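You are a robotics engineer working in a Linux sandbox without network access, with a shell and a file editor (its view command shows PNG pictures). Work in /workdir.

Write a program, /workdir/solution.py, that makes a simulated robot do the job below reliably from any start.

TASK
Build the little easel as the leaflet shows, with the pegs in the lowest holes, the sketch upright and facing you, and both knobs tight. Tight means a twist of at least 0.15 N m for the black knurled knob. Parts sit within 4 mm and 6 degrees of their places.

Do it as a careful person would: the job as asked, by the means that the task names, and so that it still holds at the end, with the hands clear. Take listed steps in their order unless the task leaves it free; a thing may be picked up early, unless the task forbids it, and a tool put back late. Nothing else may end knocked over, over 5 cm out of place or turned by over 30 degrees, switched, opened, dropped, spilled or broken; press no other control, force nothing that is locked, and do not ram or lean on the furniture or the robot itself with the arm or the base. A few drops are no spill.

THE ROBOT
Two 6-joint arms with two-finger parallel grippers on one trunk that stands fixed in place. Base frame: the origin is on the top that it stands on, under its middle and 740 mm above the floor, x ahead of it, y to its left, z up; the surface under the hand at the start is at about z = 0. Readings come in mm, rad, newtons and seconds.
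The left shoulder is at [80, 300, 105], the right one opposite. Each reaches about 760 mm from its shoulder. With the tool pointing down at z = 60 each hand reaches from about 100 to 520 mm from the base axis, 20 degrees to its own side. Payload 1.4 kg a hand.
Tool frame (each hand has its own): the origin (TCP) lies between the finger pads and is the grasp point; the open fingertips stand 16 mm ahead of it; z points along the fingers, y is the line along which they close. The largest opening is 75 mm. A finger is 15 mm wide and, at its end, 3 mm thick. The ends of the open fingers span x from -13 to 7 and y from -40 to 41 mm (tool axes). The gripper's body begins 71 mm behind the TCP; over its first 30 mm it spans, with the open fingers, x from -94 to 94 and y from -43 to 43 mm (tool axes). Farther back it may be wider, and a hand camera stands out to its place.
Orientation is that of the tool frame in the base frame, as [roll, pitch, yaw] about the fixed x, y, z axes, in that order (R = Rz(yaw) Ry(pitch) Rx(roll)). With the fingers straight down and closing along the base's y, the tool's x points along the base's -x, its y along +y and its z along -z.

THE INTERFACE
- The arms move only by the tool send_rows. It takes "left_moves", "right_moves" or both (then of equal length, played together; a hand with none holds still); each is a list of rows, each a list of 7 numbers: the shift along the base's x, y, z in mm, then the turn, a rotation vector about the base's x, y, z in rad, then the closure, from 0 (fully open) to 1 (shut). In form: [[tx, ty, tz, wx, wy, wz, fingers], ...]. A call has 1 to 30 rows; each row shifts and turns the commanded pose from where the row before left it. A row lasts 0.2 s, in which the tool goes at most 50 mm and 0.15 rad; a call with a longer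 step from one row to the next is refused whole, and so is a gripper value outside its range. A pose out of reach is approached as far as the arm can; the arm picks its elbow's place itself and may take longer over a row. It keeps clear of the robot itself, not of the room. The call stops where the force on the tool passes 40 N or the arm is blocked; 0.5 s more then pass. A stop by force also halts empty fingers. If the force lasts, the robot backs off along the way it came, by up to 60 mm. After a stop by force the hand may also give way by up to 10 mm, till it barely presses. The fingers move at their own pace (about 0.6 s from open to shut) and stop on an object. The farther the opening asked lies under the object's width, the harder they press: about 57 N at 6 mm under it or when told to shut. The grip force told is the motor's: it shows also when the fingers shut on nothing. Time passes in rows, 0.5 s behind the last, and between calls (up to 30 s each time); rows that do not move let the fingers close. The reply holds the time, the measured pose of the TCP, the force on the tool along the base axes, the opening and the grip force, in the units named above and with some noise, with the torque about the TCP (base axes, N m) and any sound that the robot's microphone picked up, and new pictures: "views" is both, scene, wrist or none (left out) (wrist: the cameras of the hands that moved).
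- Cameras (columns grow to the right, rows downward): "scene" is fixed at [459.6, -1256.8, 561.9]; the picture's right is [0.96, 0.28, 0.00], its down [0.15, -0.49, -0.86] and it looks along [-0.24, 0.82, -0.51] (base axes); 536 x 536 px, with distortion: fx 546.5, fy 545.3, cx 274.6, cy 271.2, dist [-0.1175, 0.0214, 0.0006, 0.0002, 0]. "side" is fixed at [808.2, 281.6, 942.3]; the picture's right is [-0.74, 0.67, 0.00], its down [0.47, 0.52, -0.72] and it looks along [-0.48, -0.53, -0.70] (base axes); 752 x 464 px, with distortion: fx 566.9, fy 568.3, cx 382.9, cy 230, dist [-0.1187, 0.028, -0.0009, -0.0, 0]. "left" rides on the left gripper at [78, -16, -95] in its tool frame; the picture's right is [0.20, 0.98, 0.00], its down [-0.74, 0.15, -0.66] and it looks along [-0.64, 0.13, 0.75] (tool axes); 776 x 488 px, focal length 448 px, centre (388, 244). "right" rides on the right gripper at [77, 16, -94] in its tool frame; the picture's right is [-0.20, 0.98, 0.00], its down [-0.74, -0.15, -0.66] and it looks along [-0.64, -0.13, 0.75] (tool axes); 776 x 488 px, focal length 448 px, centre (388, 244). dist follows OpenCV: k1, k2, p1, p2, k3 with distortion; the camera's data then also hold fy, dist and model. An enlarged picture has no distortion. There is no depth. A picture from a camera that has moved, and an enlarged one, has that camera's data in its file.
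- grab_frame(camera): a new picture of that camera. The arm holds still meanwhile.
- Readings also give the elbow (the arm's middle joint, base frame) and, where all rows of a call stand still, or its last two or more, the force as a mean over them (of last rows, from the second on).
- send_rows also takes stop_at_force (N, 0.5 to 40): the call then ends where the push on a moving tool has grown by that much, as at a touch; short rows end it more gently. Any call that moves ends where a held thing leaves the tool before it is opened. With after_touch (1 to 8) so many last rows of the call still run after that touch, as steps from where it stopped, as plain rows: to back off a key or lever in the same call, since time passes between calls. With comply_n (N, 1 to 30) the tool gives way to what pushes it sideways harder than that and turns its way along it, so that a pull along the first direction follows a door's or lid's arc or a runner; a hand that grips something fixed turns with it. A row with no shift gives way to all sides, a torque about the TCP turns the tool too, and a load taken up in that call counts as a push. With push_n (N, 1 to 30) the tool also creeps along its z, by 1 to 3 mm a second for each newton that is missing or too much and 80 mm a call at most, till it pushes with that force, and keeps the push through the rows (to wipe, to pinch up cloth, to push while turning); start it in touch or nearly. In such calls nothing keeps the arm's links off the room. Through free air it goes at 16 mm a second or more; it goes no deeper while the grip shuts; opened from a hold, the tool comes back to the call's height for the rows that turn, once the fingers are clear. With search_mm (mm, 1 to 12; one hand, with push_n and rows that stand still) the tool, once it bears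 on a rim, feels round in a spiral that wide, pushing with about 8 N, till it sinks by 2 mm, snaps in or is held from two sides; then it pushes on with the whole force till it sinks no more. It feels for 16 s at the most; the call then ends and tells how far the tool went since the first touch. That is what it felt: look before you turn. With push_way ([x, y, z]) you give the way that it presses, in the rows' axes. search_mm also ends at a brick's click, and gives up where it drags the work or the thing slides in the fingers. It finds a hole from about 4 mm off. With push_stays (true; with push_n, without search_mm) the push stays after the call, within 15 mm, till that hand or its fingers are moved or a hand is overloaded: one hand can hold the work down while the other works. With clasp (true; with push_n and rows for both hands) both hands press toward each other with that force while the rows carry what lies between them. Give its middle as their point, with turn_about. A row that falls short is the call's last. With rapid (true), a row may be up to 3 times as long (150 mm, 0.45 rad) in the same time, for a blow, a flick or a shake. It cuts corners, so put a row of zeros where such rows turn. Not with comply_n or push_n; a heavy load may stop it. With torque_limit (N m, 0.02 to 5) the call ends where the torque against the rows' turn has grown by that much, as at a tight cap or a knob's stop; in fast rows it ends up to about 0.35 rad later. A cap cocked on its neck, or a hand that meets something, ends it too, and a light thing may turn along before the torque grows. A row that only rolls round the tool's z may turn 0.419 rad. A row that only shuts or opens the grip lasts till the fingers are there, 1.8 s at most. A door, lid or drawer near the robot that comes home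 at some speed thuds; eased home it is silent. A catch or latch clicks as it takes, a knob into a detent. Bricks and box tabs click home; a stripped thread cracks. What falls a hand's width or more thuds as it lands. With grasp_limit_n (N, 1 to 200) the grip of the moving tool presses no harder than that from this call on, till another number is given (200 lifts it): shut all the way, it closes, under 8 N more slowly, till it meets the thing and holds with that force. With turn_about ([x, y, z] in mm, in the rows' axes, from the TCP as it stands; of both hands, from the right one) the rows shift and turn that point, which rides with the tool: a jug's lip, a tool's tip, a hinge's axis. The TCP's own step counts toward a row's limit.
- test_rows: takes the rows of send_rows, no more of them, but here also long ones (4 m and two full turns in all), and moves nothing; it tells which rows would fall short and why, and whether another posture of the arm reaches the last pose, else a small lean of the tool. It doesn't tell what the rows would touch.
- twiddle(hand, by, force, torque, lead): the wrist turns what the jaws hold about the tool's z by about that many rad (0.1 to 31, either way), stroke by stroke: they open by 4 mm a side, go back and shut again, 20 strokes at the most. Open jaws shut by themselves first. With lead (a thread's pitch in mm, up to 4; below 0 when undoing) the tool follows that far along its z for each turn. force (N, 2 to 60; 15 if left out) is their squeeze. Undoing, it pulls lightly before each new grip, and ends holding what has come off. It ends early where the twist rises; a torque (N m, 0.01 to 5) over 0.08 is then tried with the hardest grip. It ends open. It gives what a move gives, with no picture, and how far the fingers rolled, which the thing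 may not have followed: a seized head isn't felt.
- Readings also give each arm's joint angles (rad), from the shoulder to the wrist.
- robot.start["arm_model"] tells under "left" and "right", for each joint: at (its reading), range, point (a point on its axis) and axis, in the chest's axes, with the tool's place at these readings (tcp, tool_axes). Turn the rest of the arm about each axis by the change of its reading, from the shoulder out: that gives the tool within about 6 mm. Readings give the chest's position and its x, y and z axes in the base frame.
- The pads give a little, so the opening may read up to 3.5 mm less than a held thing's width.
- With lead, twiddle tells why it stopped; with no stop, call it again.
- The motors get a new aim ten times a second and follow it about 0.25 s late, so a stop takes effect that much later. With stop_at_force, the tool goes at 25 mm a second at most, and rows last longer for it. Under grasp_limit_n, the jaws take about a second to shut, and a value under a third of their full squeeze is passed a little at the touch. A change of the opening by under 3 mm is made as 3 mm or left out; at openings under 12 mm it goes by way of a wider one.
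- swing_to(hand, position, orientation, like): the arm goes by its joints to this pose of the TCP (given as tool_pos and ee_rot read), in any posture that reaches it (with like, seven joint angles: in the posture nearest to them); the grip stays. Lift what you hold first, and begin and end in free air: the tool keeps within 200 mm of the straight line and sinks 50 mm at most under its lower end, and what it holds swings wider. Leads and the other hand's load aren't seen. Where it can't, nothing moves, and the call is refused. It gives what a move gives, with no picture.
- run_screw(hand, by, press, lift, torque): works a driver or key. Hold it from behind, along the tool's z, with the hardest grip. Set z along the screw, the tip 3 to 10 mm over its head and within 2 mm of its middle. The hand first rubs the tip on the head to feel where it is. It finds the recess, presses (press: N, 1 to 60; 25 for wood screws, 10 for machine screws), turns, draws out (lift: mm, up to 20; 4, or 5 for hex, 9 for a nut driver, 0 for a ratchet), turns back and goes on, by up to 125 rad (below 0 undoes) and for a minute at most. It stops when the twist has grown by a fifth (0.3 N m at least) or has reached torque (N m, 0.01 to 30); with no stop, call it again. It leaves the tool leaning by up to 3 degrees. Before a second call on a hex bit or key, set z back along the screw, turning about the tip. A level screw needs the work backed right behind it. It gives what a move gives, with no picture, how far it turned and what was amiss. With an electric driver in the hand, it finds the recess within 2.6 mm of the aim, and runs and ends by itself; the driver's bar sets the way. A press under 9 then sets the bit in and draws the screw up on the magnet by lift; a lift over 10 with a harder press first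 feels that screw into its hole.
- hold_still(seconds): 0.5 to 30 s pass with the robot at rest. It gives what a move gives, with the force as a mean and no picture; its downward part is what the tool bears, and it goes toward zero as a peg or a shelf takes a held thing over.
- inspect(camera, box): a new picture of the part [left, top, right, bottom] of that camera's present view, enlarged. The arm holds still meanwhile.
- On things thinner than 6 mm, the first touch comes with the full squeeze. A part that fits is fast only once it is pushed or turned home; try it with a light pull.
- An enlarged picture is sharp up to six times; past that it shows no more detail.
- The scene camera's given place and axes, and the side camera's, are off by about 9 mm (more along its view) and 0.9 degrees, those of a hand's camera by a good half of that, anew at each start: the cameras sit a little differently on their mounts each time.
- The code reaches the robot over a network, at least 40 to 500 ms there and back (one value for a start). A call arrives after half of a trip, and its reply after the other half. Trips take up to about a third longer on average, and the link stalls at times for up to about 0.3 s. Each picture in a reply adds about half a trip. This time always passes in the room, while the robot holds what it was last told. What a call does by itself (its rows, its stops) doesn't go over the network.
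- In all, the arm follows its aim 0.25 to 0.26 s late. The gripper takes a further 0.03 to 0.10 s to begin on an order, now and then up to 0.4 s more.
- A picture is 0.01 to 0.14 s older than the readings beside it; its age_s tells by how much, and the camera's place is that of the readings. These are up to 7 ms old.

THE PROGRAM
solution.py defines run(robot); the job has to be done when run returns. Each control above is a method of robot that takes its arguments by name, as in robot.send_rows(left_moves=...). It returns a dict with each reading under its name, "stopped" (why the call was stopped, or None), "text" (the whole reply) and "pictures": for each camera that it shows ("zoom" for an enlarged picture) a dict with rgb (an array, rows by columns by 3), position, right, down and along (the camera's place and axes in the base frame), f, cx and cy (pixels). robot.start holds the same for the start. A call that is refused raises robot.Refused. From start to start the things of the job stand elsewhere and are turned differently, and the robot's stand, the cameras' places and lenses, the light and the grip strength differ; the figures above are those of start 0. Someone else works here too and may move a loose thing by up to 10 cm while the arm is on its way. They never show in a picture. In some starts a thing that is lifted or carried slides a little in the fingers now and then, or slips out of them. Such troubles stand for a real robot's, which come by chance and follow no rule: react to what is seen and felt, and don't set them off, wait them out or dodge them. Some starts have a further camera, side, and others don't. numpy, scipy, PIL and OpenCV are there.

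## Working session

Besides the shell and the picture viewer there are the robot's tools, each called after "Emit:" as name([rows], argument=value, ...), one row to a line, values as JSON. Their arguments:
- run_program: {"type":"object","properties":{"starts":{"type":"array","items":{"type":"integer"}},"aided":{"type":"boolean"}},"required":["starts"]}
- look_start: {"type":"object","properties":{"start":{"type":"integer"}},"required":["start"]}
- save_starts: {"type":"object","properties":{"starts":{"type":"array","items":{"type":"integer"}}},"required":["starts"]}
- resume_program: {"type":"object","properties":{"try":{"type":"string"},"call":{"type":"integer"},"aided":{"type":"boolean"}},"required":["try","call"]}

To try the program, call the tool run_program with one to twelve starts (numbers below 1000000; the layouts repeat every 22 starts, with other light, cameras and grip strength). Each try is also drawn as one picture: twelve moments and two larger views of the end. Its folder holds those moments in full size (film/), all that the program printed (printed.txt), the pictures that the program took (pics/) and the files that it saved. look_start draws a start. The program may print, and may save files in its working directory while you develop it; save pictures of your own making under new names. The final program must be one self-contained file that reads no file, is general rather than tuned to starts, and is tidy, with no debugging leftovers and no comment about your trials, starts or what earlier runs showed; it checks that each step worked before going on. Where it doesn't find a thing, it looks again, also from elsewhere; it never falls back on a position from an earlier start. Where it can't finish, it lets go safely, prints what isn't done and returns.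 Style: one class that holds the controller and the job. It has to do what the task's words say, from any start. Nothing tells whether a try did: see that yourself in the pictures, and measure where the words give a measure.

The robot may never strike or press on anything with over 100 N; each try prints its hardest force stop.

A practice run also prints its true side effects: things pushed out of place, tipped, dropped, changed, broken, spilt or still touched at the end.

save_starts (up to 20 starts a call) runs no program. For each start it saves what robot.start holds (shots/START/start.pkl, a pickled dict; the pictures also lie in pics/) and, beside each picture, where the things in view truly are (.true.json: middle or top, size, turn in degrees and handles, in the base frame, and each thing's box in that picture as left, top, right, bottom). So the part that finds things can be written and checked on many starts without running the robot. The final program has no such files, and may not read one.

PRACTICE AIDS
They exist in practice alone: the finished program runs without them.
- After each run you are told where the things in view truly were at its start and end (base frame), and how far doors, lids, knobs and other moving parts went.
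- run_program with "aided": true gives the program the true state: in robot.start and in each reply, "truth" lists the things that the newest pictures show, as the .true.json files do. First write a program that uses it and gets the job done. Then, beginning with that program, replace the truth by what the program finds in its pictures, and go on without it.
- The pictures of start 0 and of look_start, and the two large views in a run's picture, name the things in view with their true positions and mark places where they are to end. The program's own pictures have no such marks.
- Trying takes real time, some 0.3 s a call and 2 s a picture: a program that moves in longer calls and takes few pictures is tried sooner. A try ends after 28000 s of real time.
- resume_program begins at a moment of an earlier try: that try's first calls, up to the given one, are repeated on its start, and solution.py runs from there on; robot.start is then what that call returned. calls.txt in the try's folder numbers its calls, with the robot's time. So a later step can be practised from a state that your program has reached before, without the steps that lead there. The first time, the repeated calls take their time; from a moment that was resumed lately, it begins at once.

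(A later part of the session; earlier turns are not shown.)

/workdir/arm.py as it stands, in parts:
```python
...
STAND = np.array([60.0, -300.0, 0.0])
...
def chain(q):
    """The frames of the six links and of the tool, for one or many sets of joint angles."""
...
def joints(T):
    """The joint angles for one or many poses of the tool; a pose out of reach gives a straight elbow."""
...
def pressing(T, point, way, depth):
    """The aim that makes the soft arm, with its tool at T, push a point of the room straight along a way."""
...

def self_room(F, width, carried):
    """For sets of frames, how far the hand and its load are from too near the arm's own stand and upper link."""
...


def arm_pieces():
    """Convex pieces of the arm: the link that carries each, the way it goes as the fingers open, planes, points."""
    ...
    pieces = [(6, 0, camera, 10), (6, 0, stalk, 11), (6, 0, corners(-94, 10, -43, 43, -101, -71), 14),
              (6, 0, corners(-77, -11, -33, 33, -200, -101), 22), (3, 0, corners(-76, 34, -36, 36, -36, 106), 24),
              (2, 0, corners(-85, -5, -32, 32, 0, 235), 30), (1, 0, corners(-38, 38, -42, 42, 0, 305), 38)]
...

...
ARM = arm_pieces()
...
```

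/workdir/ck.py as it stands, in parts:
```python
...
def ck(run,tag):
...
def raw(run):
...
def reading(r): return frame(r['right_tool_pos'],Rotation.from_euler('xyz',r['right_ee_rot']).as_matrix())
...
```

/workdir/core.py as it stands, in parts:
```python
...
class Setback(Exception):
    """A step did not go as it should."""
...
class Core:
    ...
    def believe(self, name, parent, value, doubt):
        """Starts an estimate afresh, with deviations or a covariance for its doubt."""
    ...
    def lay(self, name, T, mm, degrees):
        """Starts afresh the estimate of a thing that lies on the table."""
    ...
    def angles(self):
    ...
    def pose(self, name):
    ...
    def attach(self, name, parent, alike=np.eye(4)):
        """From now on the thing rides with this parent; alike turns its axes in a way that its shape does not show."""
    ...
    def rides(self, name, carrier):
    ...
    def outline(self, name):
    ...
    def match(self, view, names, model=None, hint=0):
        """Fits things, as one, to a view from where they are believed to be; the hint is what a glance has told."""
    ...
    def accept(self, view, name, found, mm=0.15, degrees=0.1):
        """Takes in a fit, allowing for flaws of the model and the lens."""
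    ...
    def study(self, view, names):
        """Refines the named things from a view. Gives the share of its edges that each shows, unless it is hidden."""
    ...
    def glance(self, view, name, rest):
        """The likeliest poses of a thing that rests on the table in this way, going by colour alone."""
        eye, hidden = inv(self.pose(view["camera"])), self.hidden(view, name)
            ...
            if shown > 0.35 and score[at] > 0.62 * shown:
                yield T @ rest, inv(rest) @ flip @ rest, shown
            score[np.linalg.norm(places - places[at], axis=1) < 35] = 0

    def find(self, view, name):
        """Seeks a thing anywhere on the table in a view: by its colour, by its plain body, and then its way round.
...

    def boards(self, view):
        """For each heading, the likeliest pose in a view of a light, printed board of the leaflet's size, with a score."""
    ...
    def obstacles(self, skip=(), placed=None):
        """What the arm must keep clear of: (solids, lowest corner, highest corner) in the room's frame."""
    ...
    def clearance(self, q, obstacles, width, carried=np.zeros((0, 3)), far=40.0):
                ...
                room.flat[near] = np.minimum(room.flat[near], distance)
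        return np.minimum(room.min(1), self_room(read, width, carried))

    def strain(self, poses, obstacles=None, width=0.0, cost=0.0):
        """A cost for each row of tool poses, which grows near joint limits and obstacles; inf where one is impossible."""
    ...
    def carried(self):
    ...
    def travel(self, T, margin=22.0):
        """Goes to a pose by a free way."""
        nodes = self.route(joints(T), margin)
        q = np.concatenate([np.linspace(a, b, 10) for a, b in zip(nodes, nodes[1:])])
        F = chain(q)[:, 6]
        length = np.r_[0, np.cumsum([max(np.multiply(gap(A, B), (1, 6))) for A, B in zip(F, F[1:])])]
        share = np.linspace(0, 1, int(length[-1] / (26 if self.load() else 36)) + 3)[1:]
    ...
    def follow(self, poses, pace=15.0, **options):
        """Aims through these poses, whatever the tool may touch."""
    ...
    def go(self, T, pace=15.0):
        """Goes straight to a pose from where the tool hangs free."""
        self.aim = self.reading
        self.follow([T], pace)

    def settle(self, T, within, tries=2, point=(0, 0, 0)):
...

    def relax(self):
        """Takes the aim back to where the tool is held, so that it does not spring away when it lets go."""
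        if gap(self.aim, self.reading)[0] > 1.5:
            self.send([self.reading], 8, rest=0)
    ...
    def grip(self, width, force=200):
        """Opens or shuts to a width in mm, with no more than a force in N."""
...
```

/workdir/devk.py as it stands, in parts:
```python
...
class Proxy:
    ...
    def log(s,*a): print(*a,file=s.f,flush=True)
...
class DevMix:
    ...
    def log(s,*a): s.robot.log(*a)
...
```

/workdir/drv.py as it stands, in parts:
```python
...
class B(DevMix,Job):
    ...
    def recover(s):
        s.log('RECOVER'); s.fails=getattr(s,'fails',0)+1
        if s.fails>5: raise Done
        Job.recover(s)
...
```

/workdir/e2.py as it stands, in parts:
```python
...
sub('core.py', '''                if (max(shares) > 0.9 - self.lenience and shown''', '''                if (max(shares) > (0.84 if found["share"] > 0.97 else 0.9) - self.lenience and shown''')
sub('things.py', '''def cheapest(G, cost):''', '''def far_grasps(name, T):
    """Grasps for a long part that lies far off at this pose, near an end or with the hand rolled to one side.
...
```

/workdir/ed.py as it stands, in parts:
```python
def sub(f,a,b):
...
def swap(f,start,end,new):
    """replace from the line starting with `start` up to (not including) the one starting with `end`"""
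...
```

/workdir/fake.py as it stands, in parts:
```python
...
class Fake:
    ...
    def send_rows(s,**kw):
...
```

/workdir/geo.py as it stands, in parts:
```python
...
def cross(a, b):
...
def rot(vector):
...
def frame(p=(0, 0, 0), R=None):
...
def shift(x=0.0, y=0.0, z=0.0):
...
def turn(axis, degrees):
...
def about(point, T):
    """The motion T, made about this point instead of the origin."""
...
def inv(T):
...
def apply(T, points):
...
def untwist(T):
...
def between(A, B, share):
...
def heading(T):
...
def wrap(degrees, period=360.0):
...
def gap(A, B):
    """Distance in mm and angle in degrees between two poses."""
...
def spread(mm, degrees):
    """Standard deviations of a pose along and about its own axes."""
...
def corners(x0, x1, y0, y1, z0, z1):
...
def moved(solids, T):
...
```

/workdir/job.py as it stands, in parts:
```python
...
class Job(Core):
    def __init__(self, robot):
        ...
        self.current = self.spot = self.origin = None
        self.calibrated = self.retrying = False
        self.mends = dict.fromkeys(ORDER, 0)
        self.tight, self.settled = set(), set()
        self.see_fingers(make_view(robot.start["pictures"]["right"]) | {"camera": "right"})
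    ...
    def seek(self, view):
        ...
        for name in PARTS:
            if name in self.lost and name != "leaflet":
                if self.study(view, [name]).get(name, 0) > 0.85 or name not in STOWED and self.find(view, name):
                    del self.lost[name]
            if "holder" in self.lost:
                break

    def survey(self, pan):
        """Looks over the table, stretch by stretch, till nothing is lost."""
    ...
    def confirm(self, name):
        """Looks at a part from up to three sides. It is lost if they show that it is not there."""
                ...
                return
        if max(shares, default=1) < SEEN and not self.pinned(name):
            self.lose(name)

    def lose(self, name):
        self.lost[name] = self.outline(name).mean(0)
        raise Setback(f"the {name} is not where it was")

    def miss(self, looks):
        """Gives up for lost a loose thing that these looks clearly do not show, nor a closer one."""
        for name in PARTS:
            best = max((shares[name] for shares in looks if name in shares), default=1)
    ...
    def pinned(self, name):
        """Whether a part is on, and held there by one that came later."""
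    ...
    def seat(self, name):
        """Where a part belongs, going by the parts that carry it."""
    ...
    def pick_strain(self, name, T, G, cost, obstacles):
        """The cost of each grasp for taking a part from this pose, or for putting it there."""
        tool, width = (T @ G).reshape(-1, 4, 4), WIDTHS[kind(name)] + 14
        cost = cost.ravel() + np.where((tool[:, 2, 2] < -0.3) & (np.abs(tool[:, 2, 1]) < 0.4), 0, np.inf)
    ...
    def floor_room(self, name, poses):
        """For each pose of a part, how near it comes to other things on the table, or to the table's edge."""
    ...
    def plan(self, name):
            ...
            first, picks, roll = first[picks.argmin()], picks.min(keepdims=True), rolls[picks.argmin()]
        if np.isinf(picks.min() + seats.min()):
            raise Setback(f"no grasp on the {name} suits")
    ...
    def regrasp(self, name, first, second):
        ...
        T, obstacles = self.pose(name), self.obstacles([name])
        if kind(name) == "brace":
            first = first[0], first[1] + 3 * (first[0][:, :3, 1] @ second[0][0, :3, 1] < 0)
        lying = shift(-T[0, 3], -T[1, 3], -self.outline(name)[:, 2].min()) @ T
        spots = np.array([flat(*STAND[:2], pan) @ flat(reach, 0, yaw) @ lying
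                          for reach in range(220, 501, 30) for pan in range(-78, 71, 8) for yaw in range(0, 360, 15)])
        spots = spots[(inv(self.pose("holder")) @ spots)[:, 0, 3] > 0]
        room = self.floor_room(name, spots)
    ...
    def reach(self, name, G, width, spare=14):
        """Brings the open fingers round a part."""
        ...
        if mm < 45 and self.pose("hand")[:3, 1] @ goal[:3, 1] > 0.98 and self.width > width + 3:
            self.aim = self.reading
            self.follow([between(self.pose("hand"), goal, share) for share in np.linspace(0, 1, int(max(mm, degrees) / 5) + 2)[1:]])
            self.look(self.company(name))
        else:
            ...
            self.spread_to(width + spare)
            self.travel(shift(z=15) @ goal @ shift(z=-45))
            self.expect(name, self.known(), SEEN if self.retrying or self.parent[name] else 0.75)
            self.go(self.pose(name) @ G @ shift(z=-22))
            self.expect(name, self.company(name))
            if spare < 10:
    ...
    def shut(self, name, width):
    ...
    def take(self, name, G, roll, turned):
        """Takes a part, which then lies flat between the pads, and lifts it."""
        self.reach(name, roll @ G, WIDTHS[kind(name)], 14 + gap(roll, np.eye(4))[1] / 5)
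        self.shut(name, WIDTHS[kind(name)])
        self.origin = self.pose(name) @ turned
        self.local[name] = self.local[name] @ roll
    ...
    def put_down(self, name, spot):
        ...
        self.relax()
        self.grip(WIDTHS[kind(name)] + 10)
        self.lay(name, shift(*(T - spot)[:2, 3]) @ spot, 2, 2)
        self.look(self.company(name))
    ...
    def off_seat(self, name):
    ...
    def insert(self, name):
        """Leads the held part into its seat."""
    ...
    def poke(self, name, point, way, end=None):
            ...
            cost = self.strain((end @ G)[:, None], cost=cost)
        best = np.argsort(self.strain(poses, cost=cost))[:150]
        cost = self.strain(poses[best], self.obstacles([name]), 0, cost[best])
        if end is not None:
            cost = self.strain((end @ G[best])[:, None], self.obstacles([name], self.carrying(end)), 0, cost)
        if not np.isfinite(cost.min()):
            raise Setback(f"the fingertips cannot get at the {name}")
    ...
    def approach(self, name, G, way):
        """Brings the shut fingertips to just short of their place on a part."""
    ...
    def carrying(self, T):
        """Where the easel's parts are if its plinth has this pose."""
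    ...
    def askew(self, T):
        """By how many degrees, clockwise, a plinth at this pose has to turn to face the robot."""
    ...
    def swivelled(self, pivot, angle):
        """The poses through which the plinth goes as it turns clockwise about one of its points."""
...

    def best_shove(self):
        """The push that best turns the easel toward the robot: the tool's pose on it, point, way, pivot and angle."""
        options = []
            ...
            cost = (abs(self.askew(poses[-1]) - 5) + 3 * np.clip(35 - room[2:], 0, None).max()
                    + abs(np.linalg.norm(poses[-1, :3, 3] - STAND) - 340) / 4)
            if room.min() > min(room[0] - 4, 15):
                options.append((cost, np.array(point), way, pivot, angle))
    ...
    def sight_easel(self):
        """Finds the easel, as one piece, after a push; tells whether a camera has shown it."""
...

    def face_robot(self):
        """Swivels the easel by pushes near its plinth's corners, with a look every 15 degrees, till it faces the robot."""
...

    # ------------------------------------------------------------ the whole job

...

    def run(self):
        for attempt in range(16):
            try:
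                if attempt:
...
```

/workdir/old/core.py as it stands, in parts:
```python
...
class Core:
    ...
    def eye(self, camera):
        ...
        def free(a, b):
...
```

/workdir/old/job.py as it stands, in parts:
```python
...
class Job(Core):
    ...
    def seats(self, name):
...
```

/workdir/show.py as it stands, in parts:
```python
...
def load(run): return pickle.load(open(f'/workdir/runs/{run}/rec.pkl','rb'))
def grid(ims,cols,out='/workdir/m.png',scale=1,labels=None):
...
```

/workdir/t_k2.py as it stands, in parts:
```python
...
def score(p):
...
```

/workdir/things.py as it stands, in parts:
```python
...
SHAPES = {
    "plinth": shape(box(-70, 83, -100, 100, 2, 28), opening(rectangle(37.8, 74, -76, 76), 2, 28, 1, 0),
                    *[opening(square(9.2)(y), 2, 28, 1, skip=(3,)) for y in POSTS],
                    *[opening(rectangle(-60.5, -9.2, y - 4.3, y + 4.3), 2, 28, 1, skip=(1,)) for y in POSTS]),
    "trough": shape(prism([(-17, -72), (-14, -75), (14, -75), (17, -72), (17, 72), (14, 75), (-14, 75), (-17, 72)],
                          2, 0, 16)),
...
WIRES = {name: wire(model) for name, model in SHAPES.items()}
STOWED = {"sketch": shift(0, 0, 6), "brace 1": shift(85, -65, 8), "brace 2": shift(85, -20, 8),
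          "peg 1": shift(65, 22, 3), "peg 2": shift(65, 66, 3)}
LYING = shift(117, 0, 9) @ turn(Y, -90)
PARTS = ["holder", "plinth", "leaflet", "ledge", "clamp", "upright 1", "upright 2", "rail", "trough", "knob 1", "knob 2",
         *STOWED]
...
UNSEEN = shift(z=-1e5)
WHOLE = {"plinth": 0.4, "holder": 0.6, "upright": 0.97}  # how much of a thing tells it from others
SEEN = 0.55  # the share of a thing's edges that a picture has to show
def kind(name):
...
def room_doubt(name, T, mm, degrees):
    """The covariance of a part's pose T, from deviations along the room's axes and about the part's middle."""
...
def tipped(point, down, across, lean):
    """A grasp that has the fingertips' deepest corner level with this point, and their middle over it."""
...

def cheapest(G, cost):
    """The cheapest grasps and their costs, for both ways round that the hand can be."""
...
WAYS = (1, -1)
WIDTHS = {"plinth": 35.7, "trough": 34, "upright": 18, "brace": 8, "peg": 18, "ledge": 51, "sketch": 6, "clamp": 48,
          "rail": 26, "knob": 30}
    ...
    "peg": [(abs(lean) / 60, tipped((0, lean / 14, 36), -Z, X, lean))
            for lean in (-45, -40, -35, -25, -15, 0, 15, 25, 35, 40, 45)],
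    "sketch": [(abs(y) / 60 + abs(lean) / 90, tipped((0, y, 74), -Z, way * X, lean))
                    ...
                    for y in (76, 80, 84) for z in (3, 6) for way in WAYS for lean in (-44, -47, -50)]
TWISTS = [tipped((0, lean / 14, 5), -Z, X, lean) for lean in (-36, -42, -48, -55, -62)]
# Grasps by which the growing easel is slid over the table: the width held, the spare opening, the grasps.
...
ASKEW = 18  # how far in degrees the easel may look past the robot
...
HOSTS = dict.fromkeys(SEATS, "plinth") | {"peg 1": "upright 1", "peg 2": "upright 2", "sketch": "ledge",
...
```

View /workdir/m.png

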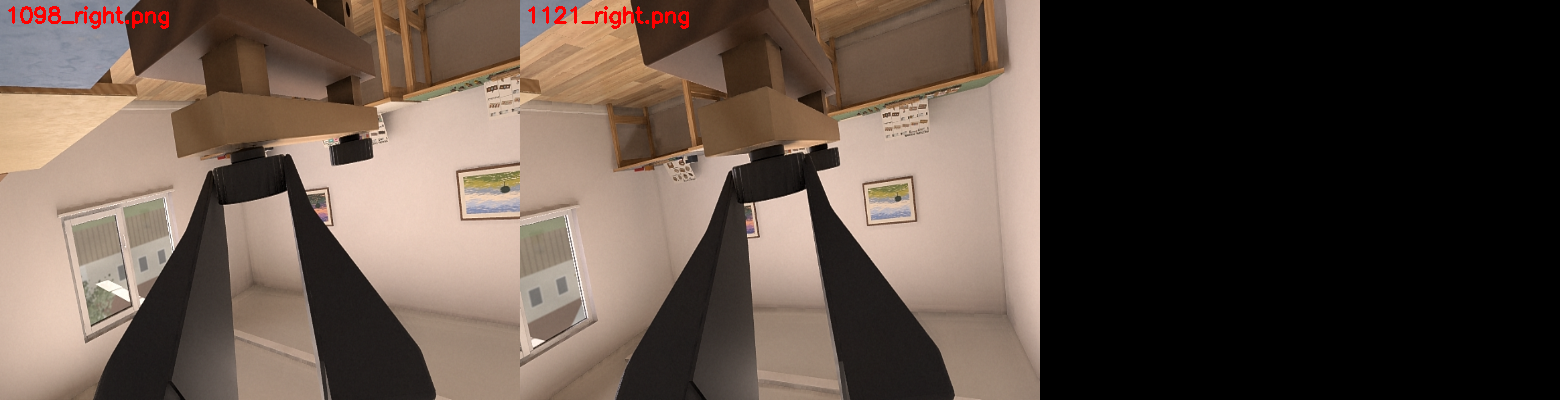

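```bash
cd /workdir && export OMP_NUM_THREADS=1 && cat > t_b.py <<'EOF'
from show import *
import glob,pickle
def rawl(run):
    out=[]
    with open(f'/workdir/runs/{run}/raw.pkl','rb') as f:
        while f.peek(1): out.append(pickle.load(f))
    return out
calls=[r[0] for r in rawl('031_start73') if r[1]!='send_rows']
fs=sorted(glob.glob('runs/031_start73/pics/*.png'),key=lambda f:int(f.split('/')[-1].split('_')[0]))[-len(calls):]
m=dict(zip(calls,fs)); ns=(1097,1098,1099,1121,1122,1123)
grid([cv2.resize(cv2.imread(m[n])[:,:,::-1],(520,400)) for n in ns],3,labels=[str(n) for n in ns])
EOF
python3 t_b.py
```

```text
(no output)
```

View /workdir/m.png

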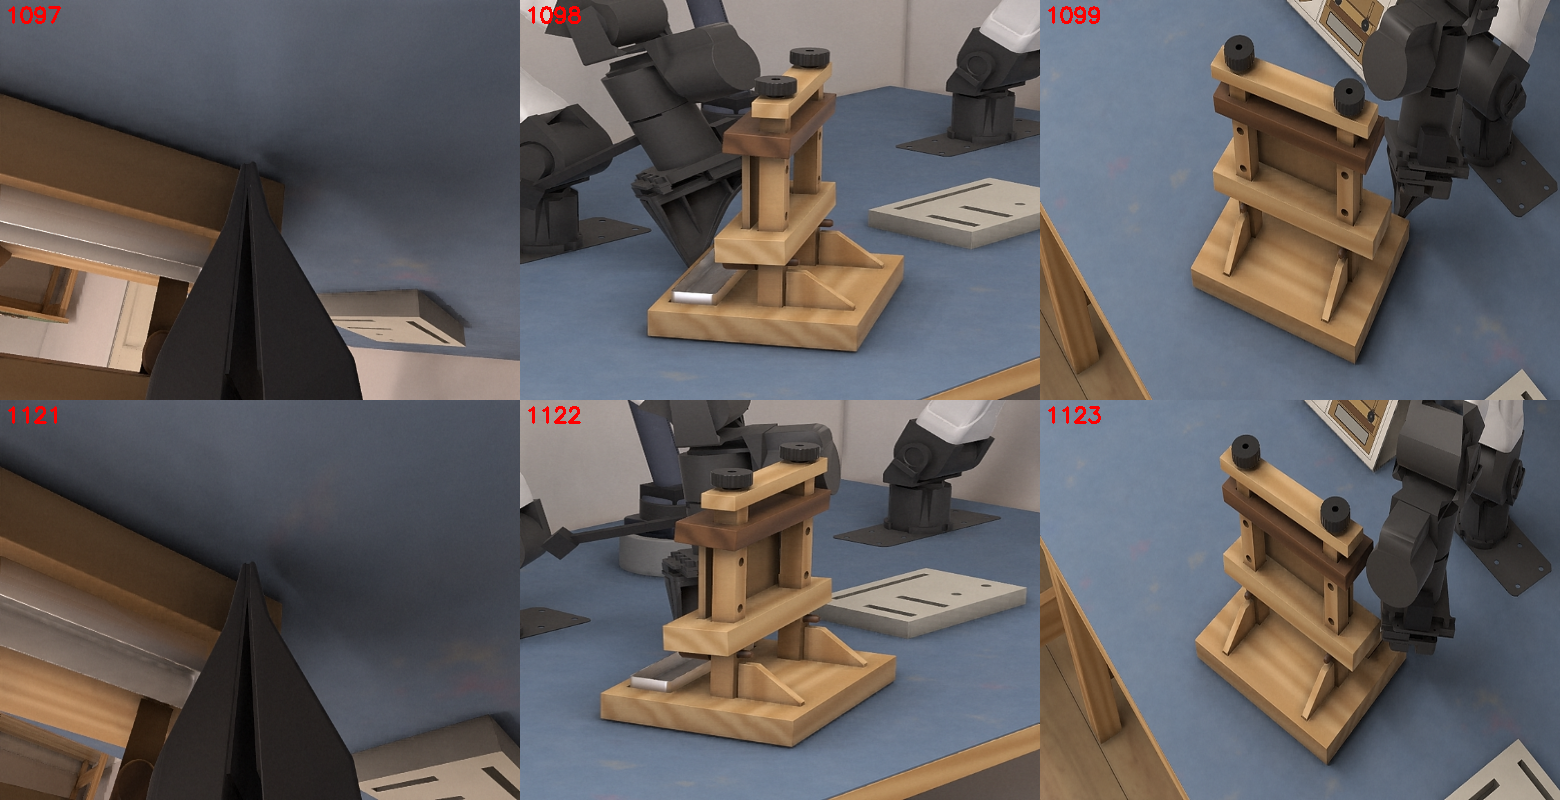

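```bash
cd /workdir && export OMP_NUM_THREADS=1 && cat > t_a.py <<'EOF'
from ck import *
def near4(b,T,skip):
    b.reading=T; q=b.angles(); F=chain(q); out=[]
    for i in (3,4,5):
        l,s,_,p=ARM[i]; P=apply(F[l],p)
        for n in PARTS:
            if n in skip or b.rides(n,'hand'): continue
            d=np.min([(s[:,:3]@P.T-s[:,3:]).max(0) for s in moved(SHAPES[kind(n)]['solids'],b.pose(n))],0); out.append((round(float(d.min()),1),n,i,p[d.argmin()].round().tolist(),P[d.argmin()].round().tolist()))
    return sorted(out)[:2]
R=raw('031_start48'); b=ck('031_start48','trough'); b2=ck('031_start48','upright1'); b.local['zero']=b2.local['zero']
for n in (130,132,136): print(n,near4(b,reading(R[n][2]),['upright 1']))
R=raw('031_start73'); b=ck('031_start73','peg1'); T=reading(R[313][2]); res=[]
for row in R[315][1]['right_moves']:
    T=frame(T[:3,3]+row[:3],rot(row[3:6])@T[:3,:3]); res.append(near4(b,T,[])[0])
print(sorted(res)[:3])
# left arm
R=raw('031_start48'); s=R[1][2]; L=frame(s['left_tool_pos'],Rotation.from_euler('xyz',s['left_ee_rot']).as_matrix()); print(L[:3,3],s['left_elbow'])
def balls(T,w,m=1):
    f=[[x, side * (y + w / 2), z, r] for side in (1, -1) for x, y, z, r in ((-10, 8, -59, 62), (-77, 6, -59, 62), (-2, 2, 2, 49))]
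    B=np.array([[83, m*18, -115, 55], [-40, 0, -156, 70]]+f,float); return apply(T,B[:,:3]),B[:,3]
A,ra=balls(L,75,-1); res=[]
for n,(nm,kw,r) in R.items():
    if nm=='send_rows':
        B,rb=balls(reading(r),r['right_gripper_width']); d=np.linalg.norm(A[:,None]-B,axis=2)-ra[:,None]-rb; res.append((round(d.min()),n,np.unravel_index(d.argmin(),d.shape),round(B[:,1].max())))
for x in sorted(res)[:16]: print(x[0],x[1],[int(v) for v in x[2]],x[3])
EOF
python3 t_a.py
```

```text
130 [(10.4, 'sketch', 4, [-76.0, 28.0, 90.0], [143.0, 13.0, 112.0]), (39.4, 'sketch', 3, [-72.0, -33.0, -165.0], [146.0, -31.0, 111.0])]
132 [(10.5, 'sketch', 4, [-76.0, 16.0, 67.0], [153.0, 12.0, 117.0]), (29.6, 'plinth', 3, [-77.0, -33.0, -101.0], [194.0, -52.0, 58.0])]
136 [(8.1, 'sketch', 4, [-76.0, -12.0, 90.0], [155.0, 18.0, 114.0]), (27.0, 'sketch', 3, [-77.0, -33.0, -136.0], [151.0, -18.0, 105.0])]
[(30.1, 'leaflet', 5, [-5.0, -32.0, 0.0], [-51.0, -439.0, 288.0]), (31.6, 'leaflet', 5, [-5.0, -32.0, 0.0], [-46.0, -437.0, 293.0]), (32.5, 'leaflet', 5, [-5.0, -32.0, 0.0], [-54.0, -438.0, 288.0])]
[399.8 297.1 130. ] [190.9, 299.9, 345.1]
-15 988 [5, 3] 155
-10 258 [0, 4] 188
-8 666 [5, 6] 187
-7 1014 [5, 1] 142
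-7 1015 [5, 1] 142
-7 1016 [5, 1] 142
-7 1017 [5, 1] 142
-7 1018 [5, 1] 142
-5 1012 [5, 1] 141
-5 1013 [5, 1] 141
-4 991 [7, 3] 153
-2 990 [7, 3] 150
-2 1011 [7, 1] 152
-1 1001 [5, 1] 129
0 662 [7, 6] 192
0 663 [7, 6] 192
```

```bash
cd /workdir && export OMP_NUM_THREADS=1 && cat > t_c.py <<'EOF'
from ck import *
for run in ('031_start100','031_start61','031_start48'):
    R=raw(run); last=None; E=[]
    for n,(nm,kw,r) in R.items():
        if nm!='send_rows': continue
        p=np.array(r['right_tool_pos'])
        if last is not None and not r['stopped']:
            d=np.array(kw['right_moves'])[:,:3].sum(0)
            if np.linalg.norm(d)>100: E.append((round(float(np.linalg.norm(p-last-d))),n,len(kw['right_moves'])))
        last=p
    print(run,sorted(E)[::-1][:12],len(E))
EOF
python3 t_c.py
cat > e4.py <<'EOF'
from ed import sub, swap
# wrist housing, left hand
sub('arm.py','corners(-76, 34, -36, 36, -36, 106), 24)','corners(-88, 34, -39, 39, -36, 108), 25)')
swap('arm.py','def self_room(','def arm_pieces','''def hand_balls(width):
    """Balls round a hand, as x, y, z and radius, that the robot keeps apart from the rest of itself."""
    fingers = [[x, side * (y + width / 2), z, radius] for side in (1, -1)
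               for x, y, z, radius in ((-10, 8, -59, 62), (-77, 6, -59, 62), (-2, 2, 2, 49))]
    return np.r_[[[83, 18, -115, 55], [-40, 0, -156, 70]], fingers]


def self_room(F, width, carried, idle):
    """For sets of frames, how far the hand and its load are from too near the arm itself or the idle hand."""
    balls, others = np.r_[hand_balls(width), np.insert(carried[::5], 3, 32, axis=1)], hand_balls(0)[1:]
    at = balls[:, :3] @ F[:, 6, :3, :3].transpose(0, 2, 1) + F[:, 6, None, :3, 3]
    along = (at - F[:, 1, None, :3, 3]) @ F[:, 1, :3, :3]
    stand = np.linalg.norm((np.abs(at - STAND) - [8, 77, 46]).clip(0), axis=2)
    upper = np.linalg.norm(along - along.clip(0, [0, 0, 264]), axis=2) - 15
    other = (np.linalg.norm(at[:, :8, None] - apply(idle, others[:, :3]), axis=3) - others[:, 3] - balls[:8, 3:]).min((1, 2))
    return np.minimum((np.minimum(stand, upper) - balls[:, 3]).min(1), other)


''')
sub('core.py','self_room(read, width, carried))','self_room(read, width, carried, self.idle))')
sub('core.py','''        self.aim = self.reading
        names = PARTS''','''        self.aim = self.reading
        self.idle = frame(robot.start["left_tool_pos"], Rotation.from_euler("xyz", robot.start["left_ee_rot"]).as_matrix())
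        names = PARTS''')
sub('job.py','''    def run(self):
''','''    def run(self):
        self.robot.send_rows(left_moves=[[0.0] * 6 + [1.0]])  # shut, the idle hand leaves more room
''')
# moves within the joints' range
sub('core.py','''        """Goes to a pose by a free way."""
''','''        """Goes to a pose by a free way."""
        if self.slack(joints(T)) < -2:
            raise Setback("a pose is out of the arm's reach")
        self.relax(25)
''')
sub('core.py','''        """Goes straight to a pose from where the tool hangs free."""
        self.aim = self.reading
        self.follow([T], pace)
''','''        """Goes straight to a pose from where the tool hangs free, as far as the joints allow."""
        self.relax(25)
        self.aim = self.reading
        poses = np.array([between(self.pose("hand"), T, share) for share in np.linspace(0, 1, 9)])
        slack = self.slack(joints(poses))
        self.follow([poses[slack > min(slack[0], 0) - 1.5][-1]], pace)

    def short_of(self, goal, back):
        """A pose within the joints' range, up to that far behind a goal, from which the tool can come in."""
        poses = np.array([shift(z=up * far) @ goal @ shift(z=-far) for far in (back, 0.7 * back) for up in (1 / 3, 0, -0.3)])
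        return poses[np.minimum(self.slack(joints(poses)), 2).argmax()]
''')
sub('core.py','''    def relax(self):
        """Takes the aim back to where the tool is held, so that it does not spring away when it lets go."""
        if gap(self.aim, self.reading)[0] > 1.5:''','''    def relax(self, beyond=1.5):
        """Takes the aim back to where the tool is held, so that it does not spring away when it lets go."""
        if gap(self.aim, self.reading)[0] > beyond:''')
sub('job.py','''            self.travel(shift(z=15) @ goal @ shift(z=-45))
''','''            self.travel(self.short_of(goal, 45))
''')
sub('job.py','''            self.go(self.pose(name) @ G @ shift(z=-22))
''','''            nearer = self.pose(name) @ G @ shift(z=-22)
            self.go(nearer if self.slack(joints(nearer)) > 0 else between(self.pose("hand"), self.pose(name) @ G, 0.5))
''')
# shoves
sub('job.py','''        best = np.argsort(self.strain(poses, cost=cost))[:150]
''','''        best = np.argsort(self.strain(poses, cost=cost))[:150 if end is None else 500]
''')
sub('job.py','''            cost = self.strain((end @ G[best])[:, None], self.obstacles([name], self.carrying(end)), 0, cost)
''','''            # The wrist gives under the push, so that the hand comes nearer to the easel than its tips do.
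            leads = np.array([np.eye(4), frame(24 * way), frame(14 * way + 10 * cross(way, Z)), frame(14 * way - 10 * cross(way, Z))])
            cost = self.strain(end @ leads @ G[best, None], self.obstacles([name], self.carrying(end)), 0, cost)
''')
sub('job.py','''    def best_shove(self):
        """The push that best turns the easel toward the robot: the tool's pose on it, point, way, pivot and angle."""''',
'''    def best_shove(self, stuck):
        """The push that best turns the easel toward the robot: the tool's pose on it, point, way, pivot and angle."""''')
sub('job.py','''- 340) / 4)
            if room.min()''','''- 340) / 4 + 40 * stuck.count(pivot))
            if room.min()''')
swap('job.py','    def face_robot(self):','    # ------------------------------------------------------------ the whole job','''    def shove(self, G, point, way, pivot):
        """Pushes the easel round by 15 degrees, and sees where it has got to; tells whether the push can go on."""
        start = self.pose("plinth")
        poses = [pressing(T @ G, apply(T, point), T[:3, :3] @ way, 7) for T in self.swivelled(pivot, 15)[1:]]
        stopped = self.follow(poses, 9, stop_at_force=24)
        tip = apply(self.pose("hand"), 16 * Z)
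        T = min((start @ about(pivot, turn(Z, -angle)) for angle in range(14)), key=lambda T: np.linalg.norm(apply(T @ G, 16 * Z) - tip))
        self.believe("plinth", None, T, spread([6, 6, 0.3], [0.1, 0.1, 3]))
        self.unseen = not self.sight_easel()
        T, ahead = self.pose("plinth"), self.swivelled(pivot, 15)[-1:]
        self.log("shoved", np.round(untwist(inv(start) @ T) * [1, 1, 1, 57, 57, 57], 1), (inv(T) @ self.pose("hand") - G)[:3, 3])
        if stopped or wrap(heading(start) - heading(T)) < 6:
            self.stuck.append(pivot)
            return False
        return (not self.unseen and self.askew(T) >= ASKEW and gap(self.pose("hand"), T @ G)[0] < 20
                and self.floor_room("plinth", ahead)[0] > 12
                and np.isfinite(self.strain((ahead @ G)[None], self.obstacles(["plinth"], self.carrying(ahead[0])))[0]))

    def face_robot(self):
        """Swivels the easel by pushes near its plinth's corners till it faces the robot."""
        for _ in range(12):
            if self.askew(self.pose("plinth")) < ASKEW:
                return
            G, point, way, pivot, angle = self.best_shove()
            self.log("shove", pivot, angle, self.askew(self.pose("plinth")))
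            self.approach("plinth", G, way)
            for _ in range(angle // 15):
                if not self.shove(G, point, way, pivot):
                    break
            self.relax(15)
            self.go(frame(self.pose("plinth")[:3, :3] @ (-10 * way)) @ self.pose("hand") @ shift(z=-30))
            if self.unseen:
                self.confirm("plinth")
        raise Setback("the easel does not come round to face the robot")

''')
sub('job.py','def best_shove(self, stuck):','def best_shove(self):')
sub('job.py','40 * stuck.count(pivot)','40 * self.stuck.count(pivot)')
sub('job.py','self.calibrated = self.retrying = False','self.calibrated = self.retrying = self.unseen = False')
sub('job.py','self.tight, self.settled = set(), set()','self.tight, self.settled, self.stuck = set(), set(), []')
# dropped parts
sub('things.py','''PARTS = ["holder"''','''# How parts may lie on the table, where that is not as they stand in the easel.
RESTS = {"upright": [LYING], "peg": [shift(z=9) @ turn(Y, angle) for angle in (90, -90)],
         "brace": [turn(Z, yaw) @ shift(z=4 * abs(way)) @ turn(X, 90 * way) for way in (1, -1, 0) for yaw in (0, 180)]}
PARTS = ["holder"''')
sub('things.py','''for lean in (-45, -40, -35, -25, -15, 0, 15, 25, 35, 40, 45)],''','''for lean in (-62, -54, -45, -40, -35, -25, -15, 0, 15, 25, 35, 40, 45, 54, 62)],''')
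sub('things.py','''TWISTS = [''','''# Grasps across its length by which a fallen brace is stood up again.
RIGHTING = np.array([tipped((-25, way * y, 3), -Z, way * X, lean) for way in WAYS for y in (-3, -4) for lean in (39, 42, 45)])
TWISTS = [''')
sub('things.py','''def cheapest(G, cost):''','''def held_width(name, G):
    return 50 if kind(name) == "brace" and abs(G[0, 1]) > 0.9 else WIDTHS[kind(name)]


def cheapest(G, cost):''')
sub('job.py','''tool, width = (T @ G).reshape(-1, 4, 4), WIDTHS[kind(name)] + 14''','''tool, width = (T @ G).reshape(-1, 4, 4), held_width(name, G.reshape(-1, 4, 4)[0]) + 14''')
sub('job.py','''        if np.isinf(picks.min() + seats.min()):''','''        elif np.isinf(picks.min()) and kind(name) == "brace":
            first, picks = RIGHTING, self.pick_strain(name, T, RIGHTING, np.zeros(len(RIGHTING)), self.obstacles([name]))
        if np.isinf(picks.min() + seats.min()):''')
sub('job.py','''        if kind(name) == "brace":
            first = first[0], first[1] + 3 * (first[0][:, :3, 1] @ second[0][0, :3, 1] < 0)
        lying = shift(-T[0, 3], -T[1, 3], -self.outline(name)[:, 2].min()) @ T
''','''        lying = shift(-T[0, 3], -T[1, 3], -self.outline(name)[:, 2].min()) @ T
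        if kind(name) == "brace":
            lying, first = np.eye(4), (first[0], first[1] + 3 * (first[0][:, :3, 1] @ second[0][0, :3, 1] < 0))
''')
sub('job.py','''        self.reach(name, roll @ G, WIDTHS[kind(name)], 14 + gap(roll, np.eye(4))[1] / 5)
        self.shut(name, WIDTHS[kind(name)])
''','''        self.reach(name, roll @ G, held_width(name, G), 14 + gap(roll, np.eye(4))[1] / 5)
        self.shut(name, held_width(name, G))
''')
sub('job.py','''        self.grip(WIDTHS[kind(name)] + 10)
        self.lay(name, shift''','''        self.grip(held_width(name, inv(self.local[name])) + 10)
        self.lay(name, shift''')
sub('job.py','''            if name in self.lost and name != "leaflet":
                if self.study(view, [name]).get(name, 0) > 0.85 or name not in STOWED and self.find(view, name):
                    del self.lost[name]
''','''            if name in self.lost and name != "leaflet":
                if self.resight(view, name) or name != "sketch" and self.find(view, name):
                    del self.lost[name]
''')
sub('job.py','''    def survey(self, pan):''','''    def resight(self, view, name):
        """Whether a view plainly shows a lost thing where it is thought to be after all."""
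        return (self.study(view, [name]).get(name, 0) > 0.85
                and self.match(view, [name])["pieces"] > 10 + np.ptp(WIRES[kind(name)], axis=0).max() / 6)

    def survey(self, pan):''')
sub('job.py','''        if max(shares, default=1) < SEEN and not self.pinned(name):
            self.lose(name)
''','''        if max(shares, default=1) < SEEN and not self.pinned(name):
            self.lost[name] = self.outline(name).mean(0)
            if name != "sketch":
                self.believe(name, None, UNSEEN, np.ones(6))
            raise Setback(f"the {name} is not where it should be")
''')
sub('job.py','''                self.lost[name] = self.outline(name).mean(0)
                self.believe(name, HOSTS[name], inv(self.pose(HOSTS[name])) @ self.seat(name), spread([2, 2, 5], 2))
''','''                self.lost[name] = self.outline(name).mean(0)
                if np.hypot(*self.off_seat(name)[:2]) < 15:
                    self.believe(name, HOSTS[name], inv(self.pose(HOSTS[name])) @ self.seat(name), spread([2, 2, 5], 2))
                else:
                    self.lay(name, self.origin if name in STOWED else UNSEEN, 3, 3)
''')
swap('core.py','    def find(self, view, name):','    def boards(self, view):','''    def turn_best(self, view, name, flip):
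        """Tries a thing both ways round, and on its other side where it may have rolled; gives each way's share."""
        rolls = (0, 90) if kind(name) == "upright" and self.calibrated else (0,)
        turns, shares = [way @ turn(Z, roll) for way in (np.eye(4), flip) for roll in rolls], []
        for T in turns:
            self.attach(name, None, T)
            shares.append(self.match(view, self.load(name))["share"])
            self.attach(name, None, inv(T))
        self.attach(name, None, turns[np.argmax(shares)])
        self.log("   turns", np.round(shares, 2))
        return np.reshape(shares, (2, -1)).max(1)

    def find(self, view, name):
        """Seeks a thing anywhere on the table in a view: by its colour, by its plain body, and then its way round.

        A sighting that leaves doubt is noted as the place where to look next."""
        before = self.cover.copy(), dict(self.local), dict(self.parent)
        guesses = [guess for rest in RESTS.get(kind(name), [np.eye(4)]) for guess in self.glance(view, name, rest)]
        whole = min(WHOLE.get(kind(name), 0.85), 0.7 if self.calibrated else 1) - self.lenience
        for _, T, flip, shown in sorted(guesses, key=lambda guess: -guess[0])[:8]:
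            self.lay(name, T, 80, 30)
            hint = np.linalg.inv(room_doubt(name, T, [5, 5, 30], [20, 20, 3]))
            found = self.match(view, self.load(name), SHAPES[kind(name)]["body"], hint)
            self.log("   body", name, round(found["share"], 2), found["pieces"], round(shown, 2))
            if found["share"] > 0.6:
                self.accept(view, name, found)
                shares = self.turn_best(view, name, flip)
                if (max(shares) > (0.84 if found["share"] > 0.97 else 0.9) - self.lenience and shown > whole
                        and (np.ptp(shares) > 0.08 or kind(name) in ("trough", "rail", "knob"))):
                    return self.study(view, [name]).get(name, 0) > SEEN
                if max(shares) > 0.72 and self.lost[name] is None:
                    self.lost[name] = self.outline(name).mean(0)
            self.cover, self.local, self.parent = before[0].copy(), dict(before[1]), dict(before[2])
        return False

''')
sub('core.py','yield T @ rest, inv(rest) @ flip @ rest, shown','yield score[at], T @ rest, inv(rest) @ flip @ rest, shown')
sub('core.py','''        """The likeliest poses of a thing that rests on the table in this way, going by colour alone."""''',
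'''        """The likeliest poses, by colour alone, of a thing that rests on the table in this way.

        Each comes after its score, and with the turn that puts it the other way round and the share of it in view."""''')
sub('drv.py','s.fails>5','s.fails>8')
EOF
python3 e4.py; grep -n "def shape" -A22 geo.py; grep -n "def between" -A6 geo.py; grep -n "def apply" -A4 geo.py
```

```text
031_start100 [(12, 107, 30), (10, 279, 7), (7, 938, 14), (7, 142, 30), (6, 412, 22), (6, 352, 30), (6, 342, 30), (6, 314, 30), (6, 187, 27), (6, 143, 18), (6, 49, 13), (5, 936, 29)] 61
031_start61 [(10, 104, 30), (8, 903, 14), (8, 842, 30), (8, 198, 30), (7, 246, 13), (6, 634, 20), (6, 608, 12), (6, 485, 30), (6, 438, 23), (6, 398, 30), (6, 397, 30), (6, 324, 30)] 67
031_start48 [(460, 1012, 30), (272, 1015, 29), (171, 841, 25), (152, 1018, 18), (19, 844, 14), (11, 855, 25), (10, 313, 10), (9, 623, 30), (9, 349, 30), (9, 213, 30), (9, 212, 30), (8, 704, 19)] 63
100:def shape(*pieces):
101-    whole = {key: [item for piece in pieces for item in piece.get(key, [])] for key in ("edges", "rods", "solids")}
102-    return whole | {"body": pieces[0].get("body", {"rods": [], "solids": []} | pieces[0])}
103-
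104-
105-def placed(model, T):
106-    R = T[:3, :3]
107-    return {"edges": [np.r_[apply(T, edge[:2]), edge[2:] @ R.T] for edge in map(np.array, model["edges"])],
108-            "rods": [(apply(T, base), R @ axis, *size) for base, axis, *size in model["rods"]],
109-            "solids": moved(model["solids"], T)}
110-
111-
112-def prism(outline, axis, low, high):
113-    """A convex outline, given in the two other axes, drawn out along an axis."""
114-    way = np.eye(3)[axis]
115-    ring = np.insert(np.array(outline, float), axis, 0.0, axis=1)
116-    after = np.roll(ring, -1, axis=0)
117-    normals = np.array([unit(cross(b - a, way)) for a, b in zip(ring, after)])
118-    normals *= np.sign(normals[0] @ (ring[0] - ring.mean(0)))
119-    edges = []
120-    for a, b, n, before in zip(ring, after, normals, np.roll(normals, 1, axis=0)):
121-        edges += [(a + low * way, b + low * way, n, -way, 0 * n), (a + high * way, b + high * way, n, way, 0 * n),
122-                  (a + low * way, a + high * way, n, before, 0 * n)]
74:def between(A, B, share):
75-    return A @ twist(share * untwist(inv(A) @ B))
76-
77-
78-def heading(T):
79-    return np.degrees(np.arctan2(T[1, 0], T[0, 0]))
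80-
56:def apply(T, points):
57-    return np.asarray(points, float) @ T[:3, :3].T + T[:3, 3]
58-
59-
60-def twist(d):
```

```bash
cd /workdir && ls && wc -l geo.py arm.py things.py core.py job.py build.py drv.py devk.py fake.py fk2.py solution.py && cat fkall.sh && nproc
```

```text
__pycache__
arm.py
ba.py
build.py
ck.py
core.py
dbg.py
devk.py
drv.py
drv_chain.py
drv_survey.py
dump.py
e1.py
e2.py
e3.py
e4.py
ed.py
fake.py
fk2.py
fk3.py
fkall.sh
geo.py
job.py
lay.py
lds.py
m.png
m2.png
mont.py
old
ov.py
pics
replay.py
runs
sc.pkl
shots
show.py
sm.sh
solution.py
start0
stiff.py
t14.py
t_4.py
t_77.py
t_81.py
t_a.py
t_b.py
t_built.py
t_c.py
t_det.py
t_k.py
t_k2.py
t_l4.py
t_leaf.py
t_m.py
t_opt.py
t_opt2.py
t_peg.py
t_rep.py
t_sc.py
t_sc2.py
t_sc3.py
t_sc4.py
t_sc5.py
t_sc6.py
t_stat.py
t_sv.py
t_sw.py
t_sw2.py
t_top.py
t_tr.py
t_truth.py
t_turn.py
t_x.py
things.py
truth.pkl
   396 geo.py
   116 arm.py
   204 things.py
   574 core.py
   870 job.py
    34 build.py
    39 drv.py
    86 devk.py
    32 fake.py
    27 fk2.py
  2226 solution.py
  4604 total
#!/bin/bash
cd /workdir; a=""; b=""; i=0
for k in "$@"; do if (( i++ % 2 )); then a="$a $k"; else b="$b $k"; fi; done
(python3 fk2.py $a > /tmp/a.txt 2>&1 & python3 fk2.py $b > /tmp/b.txt 2>&1; wait); cat /tmp/a.txt /tmp/b.txt | grep -v "^calls\|is built"
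2
```

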